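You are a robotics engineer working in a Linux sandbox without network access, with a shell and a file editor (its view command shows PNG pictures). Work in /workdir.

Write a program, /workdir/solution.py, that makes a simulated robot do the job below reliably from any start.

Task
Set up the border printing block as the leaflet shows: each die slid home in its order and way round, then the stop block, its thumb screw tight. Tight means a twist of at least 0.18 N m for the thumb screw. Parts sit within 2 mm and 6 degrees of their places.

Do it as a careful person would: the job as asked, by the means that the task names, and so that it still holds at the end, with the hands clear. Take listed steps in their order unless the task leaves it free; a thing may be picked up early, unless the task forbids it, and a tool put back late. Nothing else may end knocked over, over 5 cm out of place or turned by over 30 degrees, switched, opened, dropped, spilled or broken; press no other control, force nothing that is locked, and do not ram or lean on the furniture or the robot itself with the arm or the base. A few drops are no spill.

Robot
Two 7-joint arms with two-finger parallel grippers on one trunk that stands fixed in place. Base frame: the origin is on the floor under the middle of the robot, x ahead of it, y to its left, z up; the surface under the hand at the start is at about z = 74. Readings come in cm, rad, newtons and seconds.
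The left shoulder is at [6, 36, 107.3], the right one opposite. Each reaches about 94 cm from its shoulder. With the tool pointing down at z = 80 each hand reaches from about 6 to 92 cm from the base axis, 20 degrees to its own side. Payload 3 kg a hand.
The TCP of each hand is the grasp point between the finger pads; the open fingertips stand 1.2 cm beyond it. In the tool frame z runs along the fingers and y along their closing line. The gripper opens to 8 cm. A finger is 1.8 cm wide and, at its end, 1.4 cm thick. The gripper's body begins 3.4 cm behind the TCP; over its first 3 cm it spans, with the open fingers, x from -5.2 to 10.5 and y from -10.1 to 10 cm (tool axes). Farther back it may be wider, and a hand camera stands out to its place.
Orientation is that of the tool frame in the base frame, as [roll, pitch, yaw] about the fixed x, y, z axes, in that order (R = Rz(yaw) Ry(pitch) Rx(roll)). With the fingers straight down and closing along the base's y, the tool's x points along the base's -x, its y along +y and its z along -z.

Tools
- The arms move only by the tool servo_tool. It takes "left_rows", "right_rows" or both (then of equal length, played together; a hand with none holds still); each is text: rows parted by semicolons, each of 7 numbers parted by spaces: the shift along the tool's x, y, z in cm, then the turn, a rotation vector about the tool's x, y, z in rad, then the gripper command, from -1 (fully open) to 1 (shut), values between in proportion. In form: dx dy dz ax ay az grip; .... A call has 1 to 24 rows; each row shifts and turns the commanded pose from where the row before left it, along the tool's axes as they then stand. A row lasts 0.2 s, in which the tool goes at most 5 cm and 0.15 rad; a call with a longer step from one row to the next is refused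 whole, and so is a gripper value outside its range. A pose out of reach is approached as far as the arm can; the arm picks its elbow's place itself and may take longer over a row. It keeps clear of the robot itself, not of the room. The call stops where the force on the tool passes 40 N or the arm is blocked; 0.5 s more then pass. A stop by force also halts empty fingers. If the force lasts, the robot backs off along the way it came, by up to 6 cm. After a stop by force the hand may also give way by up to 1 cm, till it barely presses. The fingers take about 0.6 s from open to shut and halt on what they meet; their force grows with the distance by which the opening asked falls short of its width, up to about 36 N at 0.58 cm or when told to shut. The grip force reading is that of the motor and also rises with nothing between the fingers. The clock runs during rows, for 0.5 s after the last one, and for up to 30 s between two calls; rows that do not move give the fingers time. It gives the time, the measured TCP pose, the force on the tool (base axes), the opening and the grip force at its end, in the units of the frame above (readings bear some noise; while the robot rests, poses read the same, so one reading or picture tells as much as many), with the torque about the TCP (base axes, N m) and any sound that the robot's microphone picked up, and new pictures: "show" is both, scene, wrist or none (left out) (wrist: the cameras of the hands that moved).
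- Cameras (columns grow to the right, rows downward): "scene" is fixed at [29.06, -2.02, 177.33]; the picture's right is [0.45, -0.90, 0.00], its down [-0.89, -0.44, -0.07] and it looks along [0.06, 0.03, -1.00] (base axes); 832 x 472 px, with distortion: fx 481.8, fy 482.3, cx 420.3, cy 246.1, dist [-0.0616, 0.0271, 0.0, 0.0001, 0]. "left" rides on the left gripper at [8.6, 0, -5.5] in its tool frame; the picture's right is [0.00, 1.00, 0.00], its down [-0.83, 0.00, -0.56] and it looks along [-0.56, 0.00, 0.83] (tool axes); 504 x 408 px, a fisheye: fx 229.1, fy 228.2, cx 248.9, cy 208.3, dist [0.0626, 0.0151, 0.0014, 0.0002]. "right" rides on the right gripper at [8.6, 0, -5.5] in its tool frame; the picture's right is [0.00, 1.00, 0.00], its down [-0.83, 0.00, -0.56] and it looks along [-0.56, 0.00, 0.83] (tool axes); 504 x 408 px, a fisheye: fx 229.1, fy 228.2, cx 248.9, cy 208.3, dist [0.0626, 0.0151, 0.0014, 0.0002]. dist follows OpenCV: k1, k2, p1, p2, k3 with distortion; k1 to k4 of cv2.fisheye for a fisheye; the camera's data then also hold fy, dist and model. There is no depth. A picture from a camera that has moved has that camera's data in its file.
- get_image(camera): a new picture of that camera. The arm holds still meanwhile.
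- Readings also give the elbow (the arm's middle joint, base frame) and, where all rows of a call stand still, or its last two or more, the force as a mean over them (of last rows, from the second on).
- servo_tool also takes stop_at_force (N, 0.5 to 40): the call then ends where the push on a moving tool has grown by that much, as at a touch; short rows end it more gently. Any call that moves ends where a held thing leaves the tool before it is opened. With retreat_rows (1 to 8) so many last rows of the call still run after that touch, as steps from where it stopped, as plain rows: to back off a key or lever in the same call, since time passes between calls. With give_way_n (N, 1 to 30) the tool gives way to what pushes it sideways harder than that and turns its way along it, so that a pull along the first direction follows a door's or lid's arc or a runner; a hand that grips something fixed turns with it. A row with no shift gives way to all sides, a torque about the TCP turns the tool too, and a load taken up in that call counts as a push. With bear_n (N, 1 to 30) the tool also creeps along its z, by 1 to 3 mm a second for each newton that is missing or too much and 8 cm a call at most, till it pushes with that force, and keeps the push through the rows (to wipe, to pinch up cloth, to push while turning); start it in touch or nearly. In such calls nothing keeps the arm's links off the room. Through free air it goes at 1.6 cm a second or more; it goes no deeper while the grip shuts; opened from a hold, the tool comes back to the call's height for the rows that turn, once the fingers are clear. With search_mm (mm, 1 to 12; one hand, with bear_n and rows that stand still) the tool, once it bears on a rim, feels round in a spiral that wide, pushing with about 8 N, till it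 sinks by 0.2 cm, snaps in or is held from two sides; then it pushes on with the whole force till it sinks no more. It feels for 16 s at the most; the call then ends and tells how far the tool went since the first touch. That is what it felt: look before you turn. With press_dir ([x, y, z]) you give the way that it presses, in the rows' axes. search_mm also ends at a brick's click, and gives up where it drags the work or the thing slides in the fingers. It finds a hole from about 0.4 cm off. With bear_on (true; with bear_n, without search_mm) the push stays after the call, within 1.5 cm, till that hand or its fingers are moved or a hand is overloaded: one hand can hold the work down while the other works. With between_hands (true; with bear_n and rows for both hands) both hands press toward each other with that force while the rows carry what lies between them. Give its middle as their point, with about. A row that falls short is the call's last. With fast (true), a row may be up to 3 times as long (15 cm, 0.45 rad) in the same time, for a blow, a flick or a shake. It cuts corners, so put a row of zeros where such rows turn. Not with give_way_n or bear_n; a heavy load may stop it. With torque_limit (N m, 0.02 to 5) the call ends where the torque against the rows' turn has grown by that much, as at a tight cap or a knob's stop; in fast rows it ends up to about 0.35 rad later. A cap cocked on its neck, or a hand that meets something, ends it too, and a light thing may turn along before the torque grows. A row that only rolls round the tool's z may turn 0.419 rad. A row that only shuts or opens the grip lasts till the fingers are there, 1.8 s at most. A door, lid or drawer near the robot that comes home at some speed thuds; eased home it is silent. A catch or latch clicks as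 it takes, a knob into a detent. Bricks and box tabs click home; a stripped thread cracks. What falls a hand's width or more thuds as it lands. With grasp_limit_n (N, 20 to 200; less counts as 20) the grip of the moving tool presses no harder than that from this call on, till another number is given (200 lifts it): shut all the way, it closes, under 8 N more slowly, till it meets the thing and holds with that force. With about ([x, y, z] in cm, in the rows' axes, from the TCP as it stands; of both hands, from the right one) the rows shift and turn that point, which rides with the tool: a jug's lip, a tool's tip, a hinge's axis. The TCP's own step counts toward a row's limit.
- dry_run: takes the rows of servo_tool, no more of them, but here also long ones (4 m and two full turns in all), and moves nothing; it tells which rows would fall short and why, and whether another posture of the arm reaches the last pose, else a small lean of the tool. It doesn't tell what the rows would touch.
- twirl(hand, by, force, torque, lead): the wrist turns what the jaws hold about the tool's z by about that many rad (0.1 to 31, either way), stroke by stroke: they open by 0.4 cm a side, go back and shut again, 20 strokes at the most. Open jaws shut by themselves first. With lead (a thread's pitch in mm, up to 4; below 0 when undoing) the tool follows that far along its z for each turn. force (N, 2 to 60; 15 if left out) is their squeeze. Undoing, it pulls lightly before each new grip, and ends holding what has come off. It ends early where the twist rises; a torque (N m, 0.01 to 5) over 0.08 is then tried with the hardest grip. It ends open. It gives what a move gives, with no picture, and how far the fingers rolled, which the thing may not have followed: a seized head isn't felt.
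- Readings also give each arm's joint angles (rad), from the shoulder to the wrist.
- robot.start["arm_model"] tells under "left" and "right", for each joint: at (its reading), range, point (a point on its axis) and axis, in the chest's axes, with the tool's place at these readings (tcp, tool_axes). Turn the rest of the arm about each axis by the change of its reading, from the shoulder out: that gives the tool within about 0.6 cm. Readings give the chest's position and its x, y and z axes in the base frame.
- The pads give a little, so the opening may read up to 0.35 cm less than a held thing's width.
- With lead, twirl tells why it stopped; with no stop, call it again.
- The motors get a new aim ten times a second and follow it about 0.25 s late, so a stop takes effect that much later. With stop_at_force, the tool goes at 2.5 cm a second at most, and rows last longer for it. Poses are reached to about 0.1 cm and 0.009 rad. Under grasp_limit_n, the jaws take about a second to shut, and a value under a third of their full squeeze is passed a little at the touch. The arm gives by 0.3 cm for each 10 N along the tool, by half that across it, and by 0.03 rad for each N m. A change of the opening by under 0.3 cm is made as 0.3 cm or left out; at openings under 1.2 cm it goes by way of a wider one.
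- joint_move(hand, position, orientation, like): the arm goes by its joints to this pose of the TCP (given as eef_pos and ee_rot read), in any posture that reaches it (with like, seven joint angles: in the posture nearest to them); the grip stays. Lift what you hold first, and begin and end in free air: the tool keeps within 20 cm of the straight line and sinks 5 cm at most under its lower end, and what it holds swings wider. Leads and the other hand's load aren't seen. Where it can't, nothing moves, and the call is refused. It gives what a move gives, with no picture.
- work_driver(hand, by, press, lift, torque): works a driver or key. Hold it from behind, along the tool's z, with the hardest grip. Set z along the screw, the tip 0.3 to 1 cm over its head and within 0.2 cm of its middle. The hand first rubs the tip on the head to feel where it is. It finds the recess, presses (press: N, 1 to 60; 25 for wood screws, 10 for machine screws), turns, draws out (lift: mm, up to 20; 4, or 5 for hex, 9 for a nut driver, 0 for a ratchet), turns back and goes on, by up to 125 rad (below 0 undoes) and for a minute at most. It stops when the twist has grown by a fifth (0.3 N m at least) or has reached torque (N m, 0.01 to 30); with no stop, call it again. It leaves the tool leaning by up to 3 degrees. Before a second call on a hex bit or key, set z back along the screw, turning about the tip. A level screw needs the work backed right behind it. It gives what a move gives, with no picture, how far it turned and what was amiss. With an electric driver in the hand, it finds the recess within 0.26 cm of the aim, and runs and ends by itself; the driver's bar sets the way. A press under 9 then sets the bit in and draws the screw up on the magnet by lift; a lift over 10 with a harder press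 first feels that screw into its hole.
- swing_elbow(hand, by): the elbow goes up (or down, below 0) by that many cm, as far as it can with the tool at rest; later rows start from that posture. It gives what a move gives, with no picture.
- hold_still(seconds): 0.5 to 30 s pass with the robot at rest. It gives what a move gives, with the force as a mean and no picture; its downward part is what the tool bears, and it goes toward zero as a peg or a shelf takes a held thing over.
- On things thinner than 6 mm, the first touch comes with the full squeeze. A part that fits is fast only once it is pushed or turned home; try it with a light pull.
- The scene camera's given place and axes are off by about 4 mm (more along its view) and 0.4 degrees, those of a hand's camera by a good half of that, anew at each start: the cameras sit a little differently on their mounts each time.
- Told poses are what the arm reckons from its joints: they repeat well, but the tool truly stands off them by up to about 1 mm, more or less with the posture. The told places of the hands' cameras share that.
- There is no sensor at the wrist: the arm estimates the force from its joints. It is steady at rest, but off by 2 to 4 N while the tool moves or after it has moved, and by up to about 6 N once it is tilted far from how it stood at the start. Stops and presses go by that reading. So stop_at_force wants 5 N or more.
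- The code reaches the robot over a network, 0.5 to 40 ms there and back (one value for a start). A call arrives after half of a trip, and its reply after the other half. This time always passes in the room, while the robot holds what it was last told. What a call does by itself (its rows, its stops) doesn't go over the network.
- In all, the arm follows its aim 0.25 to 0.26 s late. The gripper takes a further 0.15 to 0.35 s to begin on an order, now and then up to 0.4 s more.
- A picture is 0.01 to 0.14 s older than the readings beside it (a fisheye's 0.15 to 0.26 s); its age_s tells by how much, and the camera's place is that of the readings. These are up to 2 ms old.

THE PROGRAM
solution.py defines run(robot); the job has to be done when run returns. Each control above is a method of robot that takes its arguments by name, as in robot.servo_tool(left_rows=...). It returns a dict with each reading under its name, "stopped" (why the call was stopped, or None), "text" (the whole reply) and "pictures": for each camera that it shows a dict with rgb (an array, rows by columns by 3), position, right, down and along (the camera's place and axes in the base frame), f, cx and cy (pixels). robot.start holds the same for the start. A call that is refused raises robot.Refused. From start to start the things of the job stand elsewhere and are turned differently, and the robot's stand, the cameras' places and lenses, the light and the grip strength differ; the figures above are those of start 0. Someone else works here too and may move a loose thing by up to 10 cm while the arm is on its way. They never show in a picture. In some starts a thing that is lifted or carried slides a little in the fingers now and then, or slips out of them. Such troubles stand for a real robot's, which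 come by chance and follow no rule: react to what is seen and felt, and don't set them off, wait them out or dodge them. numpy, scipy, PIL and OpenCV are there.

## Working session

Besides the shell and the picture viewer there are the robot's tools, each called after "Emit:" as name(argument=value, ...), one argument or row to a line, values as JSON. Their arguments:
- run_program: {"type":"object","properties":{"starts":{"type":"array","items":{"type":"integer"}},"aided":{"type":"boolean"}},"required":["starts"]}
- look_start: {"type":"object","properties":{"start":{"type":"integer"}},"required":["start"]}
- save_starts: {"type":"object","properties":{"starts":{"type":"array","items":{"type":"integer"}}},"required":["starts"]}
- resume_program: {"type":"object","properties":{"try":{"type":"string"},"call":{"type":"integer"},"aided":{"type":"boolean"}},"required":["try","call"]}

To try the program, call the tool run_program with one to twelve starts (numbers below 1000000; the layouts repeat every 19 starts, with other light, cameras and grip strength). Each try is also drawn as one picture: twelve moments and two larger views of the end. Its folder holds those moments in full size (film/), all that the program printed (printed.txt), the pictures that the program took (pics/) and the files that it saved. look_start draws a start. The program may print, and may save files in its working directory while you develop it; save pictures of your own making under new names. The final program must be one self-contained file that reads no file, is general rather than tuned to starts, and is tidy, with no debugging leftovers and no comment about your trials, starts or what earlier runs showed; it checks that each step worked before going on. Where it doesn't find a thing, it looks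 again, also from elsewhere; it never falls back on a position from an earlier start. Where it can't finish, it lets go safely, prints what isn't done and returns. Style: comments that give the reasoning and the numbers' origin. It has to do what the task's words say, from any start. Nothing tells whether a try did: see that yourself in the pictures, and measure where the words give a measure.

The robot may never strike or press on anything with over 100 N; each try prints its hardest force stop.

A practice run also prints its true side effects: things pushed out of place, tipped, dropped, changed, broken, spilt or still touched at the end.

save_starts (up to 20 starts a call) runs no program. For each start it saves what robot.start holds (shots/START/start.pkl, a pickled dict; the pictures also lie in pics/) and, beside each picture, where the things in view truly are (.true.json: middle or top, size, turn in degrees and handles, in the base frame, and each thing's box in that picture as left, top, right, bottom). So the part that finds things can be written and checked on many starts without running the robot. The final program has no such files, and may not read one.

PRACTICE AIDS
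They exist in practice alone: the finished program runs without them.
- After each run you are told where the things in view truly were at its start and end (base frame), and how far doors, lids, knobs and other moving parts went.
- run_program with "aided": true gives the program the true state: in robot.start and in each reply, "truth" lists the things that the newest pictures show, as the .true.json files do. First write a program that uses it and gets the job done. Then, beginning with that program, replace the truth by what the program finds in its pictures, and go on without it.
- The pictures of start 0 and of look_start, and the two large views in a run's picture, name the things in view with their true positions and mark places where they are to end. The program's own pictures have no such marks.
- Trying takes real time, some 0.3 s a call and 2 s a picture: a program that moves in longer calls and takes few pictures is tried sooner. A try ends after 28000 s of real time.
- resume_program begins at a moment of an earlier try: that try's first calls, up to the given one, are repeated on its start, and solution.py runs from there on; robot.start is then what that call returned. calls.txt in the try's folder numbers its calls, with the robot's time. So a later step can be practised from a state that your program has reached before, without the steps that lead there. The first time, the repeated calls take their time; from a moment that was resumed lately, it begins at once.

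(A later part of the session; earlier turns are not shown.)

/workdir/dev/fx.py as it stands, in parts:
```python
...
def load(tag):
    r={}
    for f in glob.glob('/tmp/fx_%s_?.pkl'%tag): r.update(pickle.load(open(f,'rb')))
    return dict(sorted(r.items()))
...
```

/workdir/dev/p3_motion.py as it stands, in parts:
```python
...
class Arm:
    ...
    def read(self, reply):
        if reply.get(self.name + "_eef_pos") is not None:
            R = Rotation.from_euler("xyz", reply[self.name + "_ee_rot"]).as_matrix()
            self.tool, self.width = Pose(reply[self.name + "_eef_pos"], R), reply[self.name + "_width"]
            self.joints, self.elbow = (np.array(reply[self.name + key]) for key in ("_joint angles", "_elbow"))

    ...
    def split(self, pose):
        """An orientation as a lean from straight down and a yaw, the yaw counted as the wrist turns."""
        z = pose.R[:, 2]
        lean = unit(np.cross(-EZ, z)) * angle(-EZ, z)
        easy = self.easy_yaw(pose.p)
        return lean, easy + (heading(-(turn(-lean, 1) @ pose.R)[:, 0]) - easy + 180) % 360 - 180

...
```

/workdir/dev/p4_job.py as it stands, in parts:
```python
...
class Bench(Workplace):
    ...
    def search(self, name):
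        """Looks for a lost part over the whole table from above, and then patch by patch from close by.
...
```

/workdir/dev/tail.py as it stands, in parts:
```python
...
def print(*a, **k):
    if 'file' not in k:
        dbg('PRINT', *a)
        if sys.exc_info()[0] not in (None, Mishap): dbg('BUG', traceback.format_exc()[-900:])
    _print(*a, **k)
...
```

```bash
cd /workdir && for f in dev/ex3.py dev/ex4.py; do echo "## $f"; cat $f | cut -c1-220; done | head -70; ls runs | awk -F_ '{print $1}' | uniq -c | tr '\n' ' '; grep -l -i -E "torque|twist" runs/*/printed.txt
```

```text
## dev/ex3.py
def run(robot):
    d=Dev(robot)
    def still(h,n=2,**k): return d.servo(h,[[0]*6+[d.grip[h]]]*n,**k)
    def rep(h,tag):
        p,R=d.pose(h); L=d.last
        print(tag,p.round(2),Rot.from_matrix(R@DOWN.T).as_rotvec().round(3),'F',L[h+'_ft_force'],'T',L[h+'_torque'],'w',L[h+'_width'],L[h+'_grip_force'],'t',L['clock'],L['stopped'])
    def T(a): return Rz(np.radians(a))@DOWN
    def say(o): print('   ',{k:v for k,v in o.items() if k not in('text','pictures','truth') and 'joint' not in k and 'elbow' not in k and 'chest' not in k})
    def grip(h,w): d.grip[h]=1-w/4; still(h,1); rep(h,'grip')
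    h='right'
    d.go('left',[45,35,100],DOWN)
    B=Rot.from_euler('ZYX',[-121.1,-7.6,-11.3],degrees=True).as_matrix(); c=np.array([63.3,-25,75.5])
    R=B@Rz(np.pi)@DOWN
    d.go(h,c+B[:,2]*7,R); d.go(h,c+B[:,2]*.95,R,step=1.5); still(h); d.pic(h,'stop pre')
    grip(h,0); d.go(h,c+[0,0,8],R)
    d.go(h,[49.5,1-8.35,80],T(90)); d.go(h,[49.5,1-8.35,78.6],T(90)); still(h); d.pic(h,'stop held')
    d.servo(h,[[0,0,.2,0,0,0,1]]*8,stop_at_force=6); rep(h,'touch')
    grip(h,5); d.go(h,d.pose(h)[0]+[0,0,4],T(90)); grip(h,8); d.pic(h,'stop placed')
    d.go(h,[49,-25,92],T(90))
    h='left'; s=np.array([38.6,8.4,76.1])
    # shank points to -y; camera on the tip's side
    R=T(90)
    d.go(h,s+[0,-.9,8],T(0)); d.go(h,s+[0,-.9,6],R); grip(h,3); d.pic(h,'screw look')
    d.go(h,s+[0,-.9,.25],R,step=1.5); still(h); d.pic(h,'screw pre'); grip(h,0); d.pic(h,'screw grip')
    d.go(h,s+[0,-.9,10],R); 
    RA=Rx(-np.pi/4)@T(-90); RB=Rx(np.pi/4)@T(90); X=-RA[:,0]; print(X,RB[:,2])
    m=np.array([40,0,85.])
    d.go(h,m+[0,3,2],T(0)); d.go(h,m-X*.9-RA[:,2]*.25,RA); still(h); d.pic(h,'screw shown')
    h='right'
    d.go(h,m+X*9,RB); grip(h,5); d.pic(h,'taker far'); d.go(h,m+X*4.5,RB); still(h);d.pic(h,'taker near'); d.pic('left','giver near')
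    d.go(h,m+X*1.9,RB,step=.7); still(h); d.pic(h,'taker at'); d.pic('left','giver at'); d.pic('scene','hand over')
    grip(h,0); rep('left','left'); grip('left',3); d.pic('left','released')
    d.go('left',m-X*.9-RA[:,2]*6,RA); d.pic('left','released');  d.pic(h,'taken')
    d.go('left',[49.5,16,88],T(-90)); grip('left',8)
    d.go('left',[49.5,11,80],T(-90)); d.go('left',[49.5,11,76.5],T(-90),step=1.5); grip('left',0); d.pic('left','hold')
    d.go(h,[49.5,1-9.76,86],T(90))
    d.go(h,[49.5,1-9.76,77.7+3.5+.6],T(90)); still(h); d.pic(h,'over hole')
    o=d.servo(h,[[0,0,.2,0,0,0,1]]*14,stop_at_force=6); rep(h,'touch'); d.pic(h,'touch')
    o=d.servo(h,[[0,0,0,0,0,0,1]]*3,bear_n=10,search_mm=4); say(o); rep(h,'search'); d.pic(h,'searched')
    for i in range(6):
        o=d.upd(robot.twirl(hand=h,by=12.5,force=15,torque=.25,lead=1.0)); say(o); d.grip[h]=1-d.last[h+'_width']/4; d.pic(h,'twirl')
        if 'tight' in o['text'] or 'twist' in o['text']: break
    d.dump()
## dev/ex4.py
def run(robot):
    d=Dev(robot); truth={}
    def T(a): return Rz(np.radians(a))@DOWN
    def note(o):
        for t in o.get('truth',[]): truth[t['name']]=t
    note(robot.start)
    def fmt(rows): return '; '.join(' '.join('%.5f'%v for v in r) for r in rows)
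    def both(goals,tag=None):
        rows={h:d.rows(h,np.array(p,float),R,4.8,.145) for h,(p,R) in goals.items()}
        n=max(len(r) for r in rows.values())+(2 if tag else 0)
        for h in rows: rows[h]+=[[0]*6+[-1]]*(n-len(rows[h]))
        for i in range(0,n,24):
            k={'show':'wrist'} if tag and i+24>=n else {}
            o=d.upd(robot.servo_tool(**{h+'_rows':fmt(r[i:i+24]) for h,r in rows.items()},**k))
        note(o)
        if tag:
            for h in goals:
                p=o['pictures'][h] if h in o['pictures'] else robot.get_image(camera=h)['pictures'][h]
                d.log.append((tag,h,p,{k:v for k,v in d.last.items() if k not in('pictures','text','truth')},dict(truth)))
    for x,yl,yr in ((58,30,-10),(58,10,-30),(38,10,-30),(38,30,-10)):
        both({'left':([x,yl,104],DOWN),'right':([x,yr,104],DOWN)},'over')
    H=np.array(truth['die holder']['centre'])
    park={'left':([35,42,100],DOWN),'right':([35,-42,100],DOWN)}
    both(park)
    names=[n for n in truth if 'die' in n.split()[-1] or n in('stop block','thumb screw')]
      1 002       1 003       1 004       1 005      10 006       9 007       2 008       2 009       2 010       6 011       1 012       1 013       6 014       1 015       1 016       6 017       1 018       1 019       8 020       1 021       1 022       1 023       4 024       6 025       8 026       6 027       6 028       1 029       8 030       4 031       1 032       6 033       6 034      12 040       1 041       1 042       1 043       1 044       1 045       1 046       1 047       8 048      10 049       9 050       4 051       1 052      12 053 runs/003_start0/printed.txt
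runs/004_start0/printed.txt
runs/005_start0/printed.txt
runs/011_start0/printed.txt
runs/011_start13/printed.txt
runs/011_start8/printed.txt
runs/013_start13/printed.txt
runs/015_start3/printed.txt
runs/018_start48/printed.txt
runs/032_start93/printed.txt
runs/042_start219/printed.txt
runs/044_start217/printed.txt
```

```bash
cd /workdir && cat > dev/t26.py <<'E'
import re,glob,pickle
for f in sorted(glob.glob('/workdir/runs/0[2345]*/dev.txt')):
    L=open(f).read().split('\n')
    I=[k for k,l in enumerate(L) if '] insert_screw' in l and 'yaw' in l]
    if not I or not any('is set up' in l for l in L): continue
    t=[l for l in L[I[-1]:] if '] track v' in l and 'screw' in l and 'yaw' in l]
    if not t: continue
    y0=float(re.search(r'yaw (-?[\d.]+)',t[0])[1])
    T=pickle.load(open(f.replace('dev.txt','views.pkl'),'rb'))[-1]['truth']
    tw=[l for l in L[I[-1]:] if '] twirl' in l]
    print(f.split('/')[-2],'in',y0,'end',T['screw']['yaw'],'extra',(y0-T['screw']['yaw']+180)%360-180,'twirls',len(tw),'felt',sum('twist at' in l for l in L),'nip' if any('TORQUE' in l for l in L) else '')
E
python3 dev/t26.py
```

```text
020_start53 in 89.0 end 71.0 extra 18.0 twirls 5 felt 2 
020_start54 in 105.0 end 88.0 extra 17.0 twirls 5 felt 2 
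020_start55 in 75.0 end 56.0 extra 19.0 twirls 6 felt 1 
020_start56 in 79.0 end 59.0 extra 20.0 twirls 5 felt 2 
024_start52 in 103.0 end 90.0 extra 13.0 twirls 5 felt 2 
024_start57 in 100.0 end 84.0 extra 16.0 twirls 5 felt 2 
024_start58 in 78.0 end 63.0 extra 15.0 twirls 5 felt 2 
025_start61 in -10.0 end -29.0 extra 19.0 twirls 5 felt 1 
025_start63 in 103.0 end 89.0 extra 14.0 twirls 5 felt 2 
025_start64 in 167.0 end 152.0 extra 15.0 twirls 5 felt 1 
025_start65 in 115.0 end 102.0 extra 13.0 twirls 5 felt 1 
026_start60 in -73.0 end -92.0 extra 19.0 twirls 7 felt 1 
026_start62 in 49.0 end 32.0 extra 17.0 twirls 5 felt 1 
026_start66 in 78.0 end 61.0 extra 17.0 twirls 7 felt 1 
026_start67 in -168.0 end 175.0 extra 17.0 twirls 5 felt 1 
026_start68 in 78.0 end 63.0 extra 15.0 twirls 5 felt 1 
026_start69 in 81.0 end 67.0 extra 14.0 twirls 6 felt 1 
026_start70 in 100.0 end 84.0 extra 16.0 twirls 5 felt 1 
026_start71 in 45.0 end 26.0 extra 19.0 twirls 5 felt 2 
027_start67 in 103.0 end 87.0 extra 16.0 twirls 5 felt 2 
027_start72 in 103.0 end 87.0 extra 16.0 twirls 6 felt 2 
027_start73 in 102.0 end 87.0 extra 15.0 twirls 5 felt 2 
027_start74 in 101.0 end 79.0 extra 22.0 twirls 7 felt 2 
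027_start75 in 80.0 end 59.0 extra 21.0 twirls 7 felt 1 
027_start76 in 101.0 end 85.0 extra 16.0 twirls 5 felt 2 
029_start82 in 100.0 end 87.0 extra 13.0 twirls 5 felt 1 
030_start83 in 103.0 end 85.0 extra 18.0 twirls 5 felt 2 
030_start84 in 77.0 end 61.0 extra 16.0 twirls 5 felt 1 
030_start85 in 79.0 end 57.0 extra 22.0 twirls 11 felt 1 
030_start86 in 100.0 end 82.0 extra 18.0 twirls 6 felt 1 
030_start87 in 102.0 end 86.0 extra 16.0 twirls 5 felt 2 
030_start88 in 79.0 end 62.0 extra 17.0 twirls 7 felt 1 
030_start90 in 102.0 end 86.0 extra 16.0 twirls 5 felt 2 
031_start91 in 101.0 end 81.0 extra 20.0 twirls 10 felt 4 nip
031_start92 in 101.0 end 83.0 extra 18.0 twirls 5 felt 2 nip
031_start93 in 77.0 end 61.0 extra 16.0 twirls 6 felt 1 nip
031_start94 in 79.0 end 61.0 extra 18.0 twirls 5 felt 1 nip
040_start102 in 103.0 end 86.0 extra 17.0 twirls 5 felt 1 nip
040_start202 in 123.0 end 110.0 extra 13.0 twirls 5 felt 1 nip
040_start217 in 11.0 end -6.0 extra 17.0 twirls 7 felt 1 nip
040_start230 in 78.0 end 62.0 extra 16.0 twirls 5 felt 2 nip
040_start231 in 102.0 end 84.0 extra 18.0 twirls 6 felt 1 nip
040_start243 in 102.0 end 87.0 extra 15.0 twirls 6 felt 1 nip
040_start258 in 101.0 end 88.0 extra 13.0 twirls 5 felt 2 nip
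040_start265 in 80.0 end 62.0 extra 18.0 twirls 5 felt 2 nip
040_start291 in 102.0 end 90.0 extra 12.0 twirls 5 felt 2 nip
040_start296 in 101.0 end 86.0 extra 15.0 twirls 5 felt 2 nip
040_start298 in 120.0 end 104.0 extra 16.0 twirls 5 felt 2 nip
048_start219 in 100.0 end 89.0 extra 11.0 twirls 5 felt 2 nip
048_start300 in 78.0 end 64.0 extra 14.0 twirls 5 felt 2 nip
048_start304 in -9.0 end -23.0 extra 14.0 twirls 5 felt 2 nip
048_start307 in 158.0 end 137.0 extra 21.0 twirls 5 felt 2 nip
048_start308 in 5.0 end -16.0 extra 21.0 twirls 5 felt 2 nip
048_start309 in -51.0 end -65.0 extra 14.0 twirls 5 felt 2 nip
048_start313 in -4.0 end -20.0 extra 16.0 twirls 5 felt 2 nip
048_start314 in 31.0 end 17.0 extra 14.0 twirls 7 felt 1 nip
051_start110 in 103.0 end 91.0 extra 12.0 twirls 5 felt 1 nip
051_start117 in 101.0 end 73.0 extra 28.0 twirls 12 felt 2 nip
051_start120 in 100.0 end 84.0 extra 16.0 twirls 5 felt 2 nip
051_start124 in 120.0 end 104.0 extra 16.0 twirls 5 felt 2 nip
052_start117 in 101.0 end 82.0 extra 19.0 twirls 5 felt 2 nip
```

```bash
cd /workdir && for r in 032_start93 013_start13 005_start0; do echo "## $r"; grep -i -E "torque|twist|yaw" runs/$r/printed.txt | cut -c1-260 | head -28; done; tail -32 runs/032_start93/solution.py | cut -c1-200
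```

```text
## 032_start93
lim 0.20 Tz R -0.18 L -0.20 hand -110.6 grip 26 screw ((60.0, 77.1), -88.0) stopped in row 5 (right hand): the torque grew by the amount asked; the commanded pose is now the measured one
## 013_start13
30 0.3 934.0 the twist at the wrist rose to the torque asked for ['fingers rolled: 1.833', 'stopped: the twist at the wrist rose to the torque asked for'] [64.8, -3.52, 79.02]
60 0.3 947.9 the twist at the wrist rose to the torque asked for ['fingers rolled: 0.367', 'stopped: the twist at the wrist rose to the torque asked for'] [64.76, -3.49, 79.02]
30 0.24 959.6 the twist at the wrist rose to the torque asked for ['fingers rolled: 0.035', 'stopped: the twist at the wrist rose to the torque asked for'] [64.67, -3.48, 79.02]
15 0.3 972.6 the twist at the wrist rose to the torque asked for ['fingers rolled: 0.297', 'stopped: the twist at the wrist rose to the torque asked for'] [64.74, -3.48, 79.04]
## 005_start0
    {'stopped': 'stopped in row 3 (right hand): it sank and bears again, or is held from two sides; the commanded pose is now the measured one', 'clock': 67.1, 'left_eef_pos': [49.51, 10.78, 76.46], 'left_ee_rot': [3.142, -0.002, 1.567], 'left_ft_force': [-0.7
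    {'stopped': None, 'clock': 120.9, 'left_eef_pos': [49.52, 10.78, 76.46], 'left_ee_rot': [3.142, -0.002, 1.567], 'left_ft_force': [-0.4, 2.0, 0.7], 'left_mean force': [-0.34, 1.98, 0.32], 'left_torque': [-0.26, 0.02, -0.06], 'left_width': 5.6, 'left_grip_fo
    {'stopped': None, 'clock': 173.2, 'left_eef_pos': [49.51, 10.77, 76.46], 'left_ee_rot': [3.142, -0.002, 1.567], 'left_ft_force': [-0.5, 1.8, -0.4], 'left_mean force': [-0.3, 1.71, -0.31], 'left_torque': [-0.17, 0.0, -0.11], 'left_width': 5.6, 'left_grip_fo
    {'stopped': None, 'clock': 219.1, 'left_eef_pos': [49.52, 10.79, 76.46], 'left_ee_rot': [3.142, -0.004, 1.569], 'left_ft_force': [-0.5, 1.8, -0.3], 'left_mean force': [-0.1, 0.84, -0.37], 'left_torque': [0.13, 0.01, 0.06], 'left_width': 5.6, 'left_grip_for
    {'stopped': 'the twist at the wrist rose to the torque asked for', 'clock': 241.0, 'left_eef_pos': [49.51, 10.77, 76.45], 'left_ee_rot': [3.141, -0.003, 1.568], 'left_ft_force': [-0.8, 0.8, 0.0], 'left_mean force': [-0.63, 0.72, 0.1], 'left_torque': [0.04,
import numpy as np
def run(robot):
    def yaw():
        r = robot.get_image(camera='right')
        t = [t for t in r.get('truth', []) if 'thumb' in t['name']]
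        s = [t for t in r.get('truth', []) if 'stop' in t['name']]
        return (t and (t[0]['yaw'], t[0]['centre'][2])), (s and s[0]['yaw'])
    def rows(a, n, g, still=0, **k):
        r = robot.servo_tool(right_rows='; '.join(['0 0 0 0 0 %f %f' % (a, g)] * n + ['0 0 0 0 0 0 %f' % g] * still), **k)
        return r
    def show(tag, r):
        print(tag, 'Tz R %.2f L %.2f' % (r['right_torque'][2], r['left_torque'][2]), 'hand %.1f' % np.degrees(r['right_ee_rot'][2]), 'grip %.0f' % r['right_grip_force'], 'screw', yaw(), (r['stopped'] 
    show('before', rows(0, 1, 0.0, 2))
    show('shut', rows(0, 1, 1, 2))
    for i in range(4): show('nip 0.06', rows(0.03, 2, 1, 2))
    for lim in (0.2, 0.3, 0.45, 0.7):
        show('lim %.2f' % lim, rows(0.03, 8, 1, 0, torque_limit=lim))
        rows(0, 1, 0.0, 1); rows(-0.1, 2, 0.0, 1); rows(0, 1, 1, 1)
    for i in range(3): show('fast 0.3', rows(0.15, 2, 1, 2))
    for i in range(6): show('back 0.06', rows(-0.03, 2, 1, 2))
    for i in range(8): show('fwd 0.09', rows(0.03, 3, 1, 2))
```

```bash
cd /workdir && cut -c1-130 runs/032_start93/printed.txt; cat runs/013_start13/printed.txt | cut -c1-200 | head -30; grep -o "twist[^']*'[^']*'[^']*'" runs/00[345]*/printed.txt runs/011*/printed.txt | head; grep -h -o -E ".{60}0\.2[5-9] N m.{40}" -r runs/*/printed.txt runs/*/dev.txt | head -5
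```

```text
before Tz R 0.10 L -0.18 hand -89.2 grip 0 screw ((61.0, 77.1), -88.0) 
shut Tz R 0.08 L -0.25 hand -89.1 grip 25 screw ((61.0, 77.1), -88.0) 
nip 0.06 Tz R 0.18 L -0.18 hand -92.6 grip 25 screw ((61.0, 77.1), -88.0) 
nip 0.06 Tz R 0.13 L -0.11 hand -96.1 grip 25 screw ((61.0, 77.1), -88.0) 
nip 0.06 Tz R 0.00 L -0.23 hand -99.7 grip 25 screw ((61.0, 77.1), -88.0) 
nip 0.06 Tz R 0.04 L -0.29 hand -103.3 grip 25 screw ((61.0, 77.1), -88.0) 
lim 0.20 Tz R -0.18 L -0.20 hand -110.6 grip 26 screw ((60.0, 77.1), -88.0) stopped in row 5 (right hand): the torque grew by the 
lim 0.30 Tz R 0.17 L -0.32 hand -112.2 grip 26 screw ((60.0, 77.1), -89.0) 
lim 0.45 Tz R 0.23 L -0.45 hand -114.7 grip 25 screw ((59.0, 77.1), -89.0) 
lim 0.70 Tz R 0.35 L -0.06 hand -117.1 grip 25 screw ((59.0, 77.1), -89.0) 
fast 0.3 Tz R 0.36 L -0.36 hand -122.8 grip 24 screw ((59.0, 77.1), -89.0) 
fast 0.3 Tz R 0.11 L -0.27 hand -140.1 grip 25 screw ((59.0, 77.1), -89.0) 
fast 0.3 Tz R 0.27 L -0.42 hand -157.0 grip 25 screw ((59.0, 77.1), -89.0) 
back 0.06 Tz R -0.05 L -0.30 hand -154.2 grip 26 screw ((59.0, 77.1), -89.0) 
back 0.06 Tz R -0.05 L -0.32 hand -151.0 grip 25 screw ((59.0, 77.1), -89.0) 
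back 0.06 Tz R 0.08 L -0.12 hand -147.2 grip 25 screw ((59.0, 77.1), -89.0) 
back 0.06 Tz R 0.14 L 0.03 hand -143.7 grip 25 screw ((60.0, 77.1), -88.0) 
back 0.06 Tz R 0.04 L -0.22 hand -140.3 grip 25 screw ((60.0, 77.1), -88.0) 
back 0.06 Tz R 0.22 L -0.36 hand -137.0 grip 25 screw ((60.0, 77.1), -89.0) 
fwd 0.09 Tz R 0.15 L -0.37 hand -141.8 grip 25 screw ((59.0, 77.1), -89.0) 
fwd 0.09 Tz R 0.10 L -0.34 hand -147.0 grip 25 screw ((59.0, 77.1), -89.0) 
fwd 0.09 Tz R 0.30 L -0.22 hand -152.1 grip 25 screw ((59.0, 77.1), -89.0) 
fwd 0.09 Tz R 0.24 L -0.34 hand -157.0 grip 25 screw ((59.0, 77.1), -89.0) 
fwd 0.09 Tz R 0.23 L -0.31 hand -162.4 grip 25 screw ((59.0, 77.1), -89.0) 
fwd 0.09 Tz R 0.22 L -0.56 hand -167.7 grip 25 screw ((59.0, 77.1), -89.0) 
fwd 0.09 Tz R 0.22 L -0.59 hand -172.8 grip 24 screw ((59.0, 77.1), -89.0) 
fwd 0.09 Tz R 0.35 L -0.44 hand -178.0 grip 24 screw ((59.0, 77.1), -89.0) 
30 0.3 934.0 the twist at the wrist rose to the torque asked for ['fingers rolled: 1.833', 'stopped: the twist at the wrist rose to the torque asked for'] [64.8, -3.52, 79.02]
60 0.3 947.9 the twist at the wrist rose to the torque asked for ['fingers rolled: 0.367', 'stopped: the twist at the wrist rose to the torque asked for'] [64.76, -3.49, 79.02]
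30 0.24 959.6 the twist at the wrist rose to the torque asked for ['fingers rolled: 0.035', 'stopped: the twist at the wrist rose to the torque asked for'] [64.67, -3.48, 79.02]
15 0.3 972.6 the twist at the wrist rose to the torque asked for ['fingers rolled: 0.297', 'stopped: the twist at the wrist rose to the torque asked for'] [64.74, -3.48, 79.04]
runs/005_start0/printed.txt:twist at the wrist rose to the torque asked for', 'clock'
PPED twirl it turns too hard, or the strokes slip, at about 0.26 N m [[0.8, 1.2, -1.3], 5.62, [1.4, 0.2, -0.
PPED twirl it turns too hard, or the strokes slip, at about 0.28 N m [[-1.4, -0.1, 0.5], 5.6, [0.0, 0.6, 1.1
PPED twirl it turns too hard, or the strokes slip, at about 0.26 N m [[-2.7, 0.2, -2.6], 5.6, [1.1, -0.1, -1
PPED twirl it turns too hard, or the strokes slip, at about 0.28 N m [[0.0, 1.4, 0.1], 5.59, [0.2, 0.6, -1.2
```

```bash
cd /workdir && cmp solution.py dev/final_053.py && echo SAME && wc -l solution.py && python3 -m py_compile solution.py && echo COMPILES && grep -nE "open\(|pickle|truth|imwrite|\.save\(|np\.load|json" solution.py; grep -niE "start [0-9]|trial|earlier run|try [0-9]|debug" solution.py; ls -d */ | tail -30
```

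```text
SAME
2145 solution.py
COMPILES
__pycache__/
dev/
pics/
runs/
shots/
start0/
```

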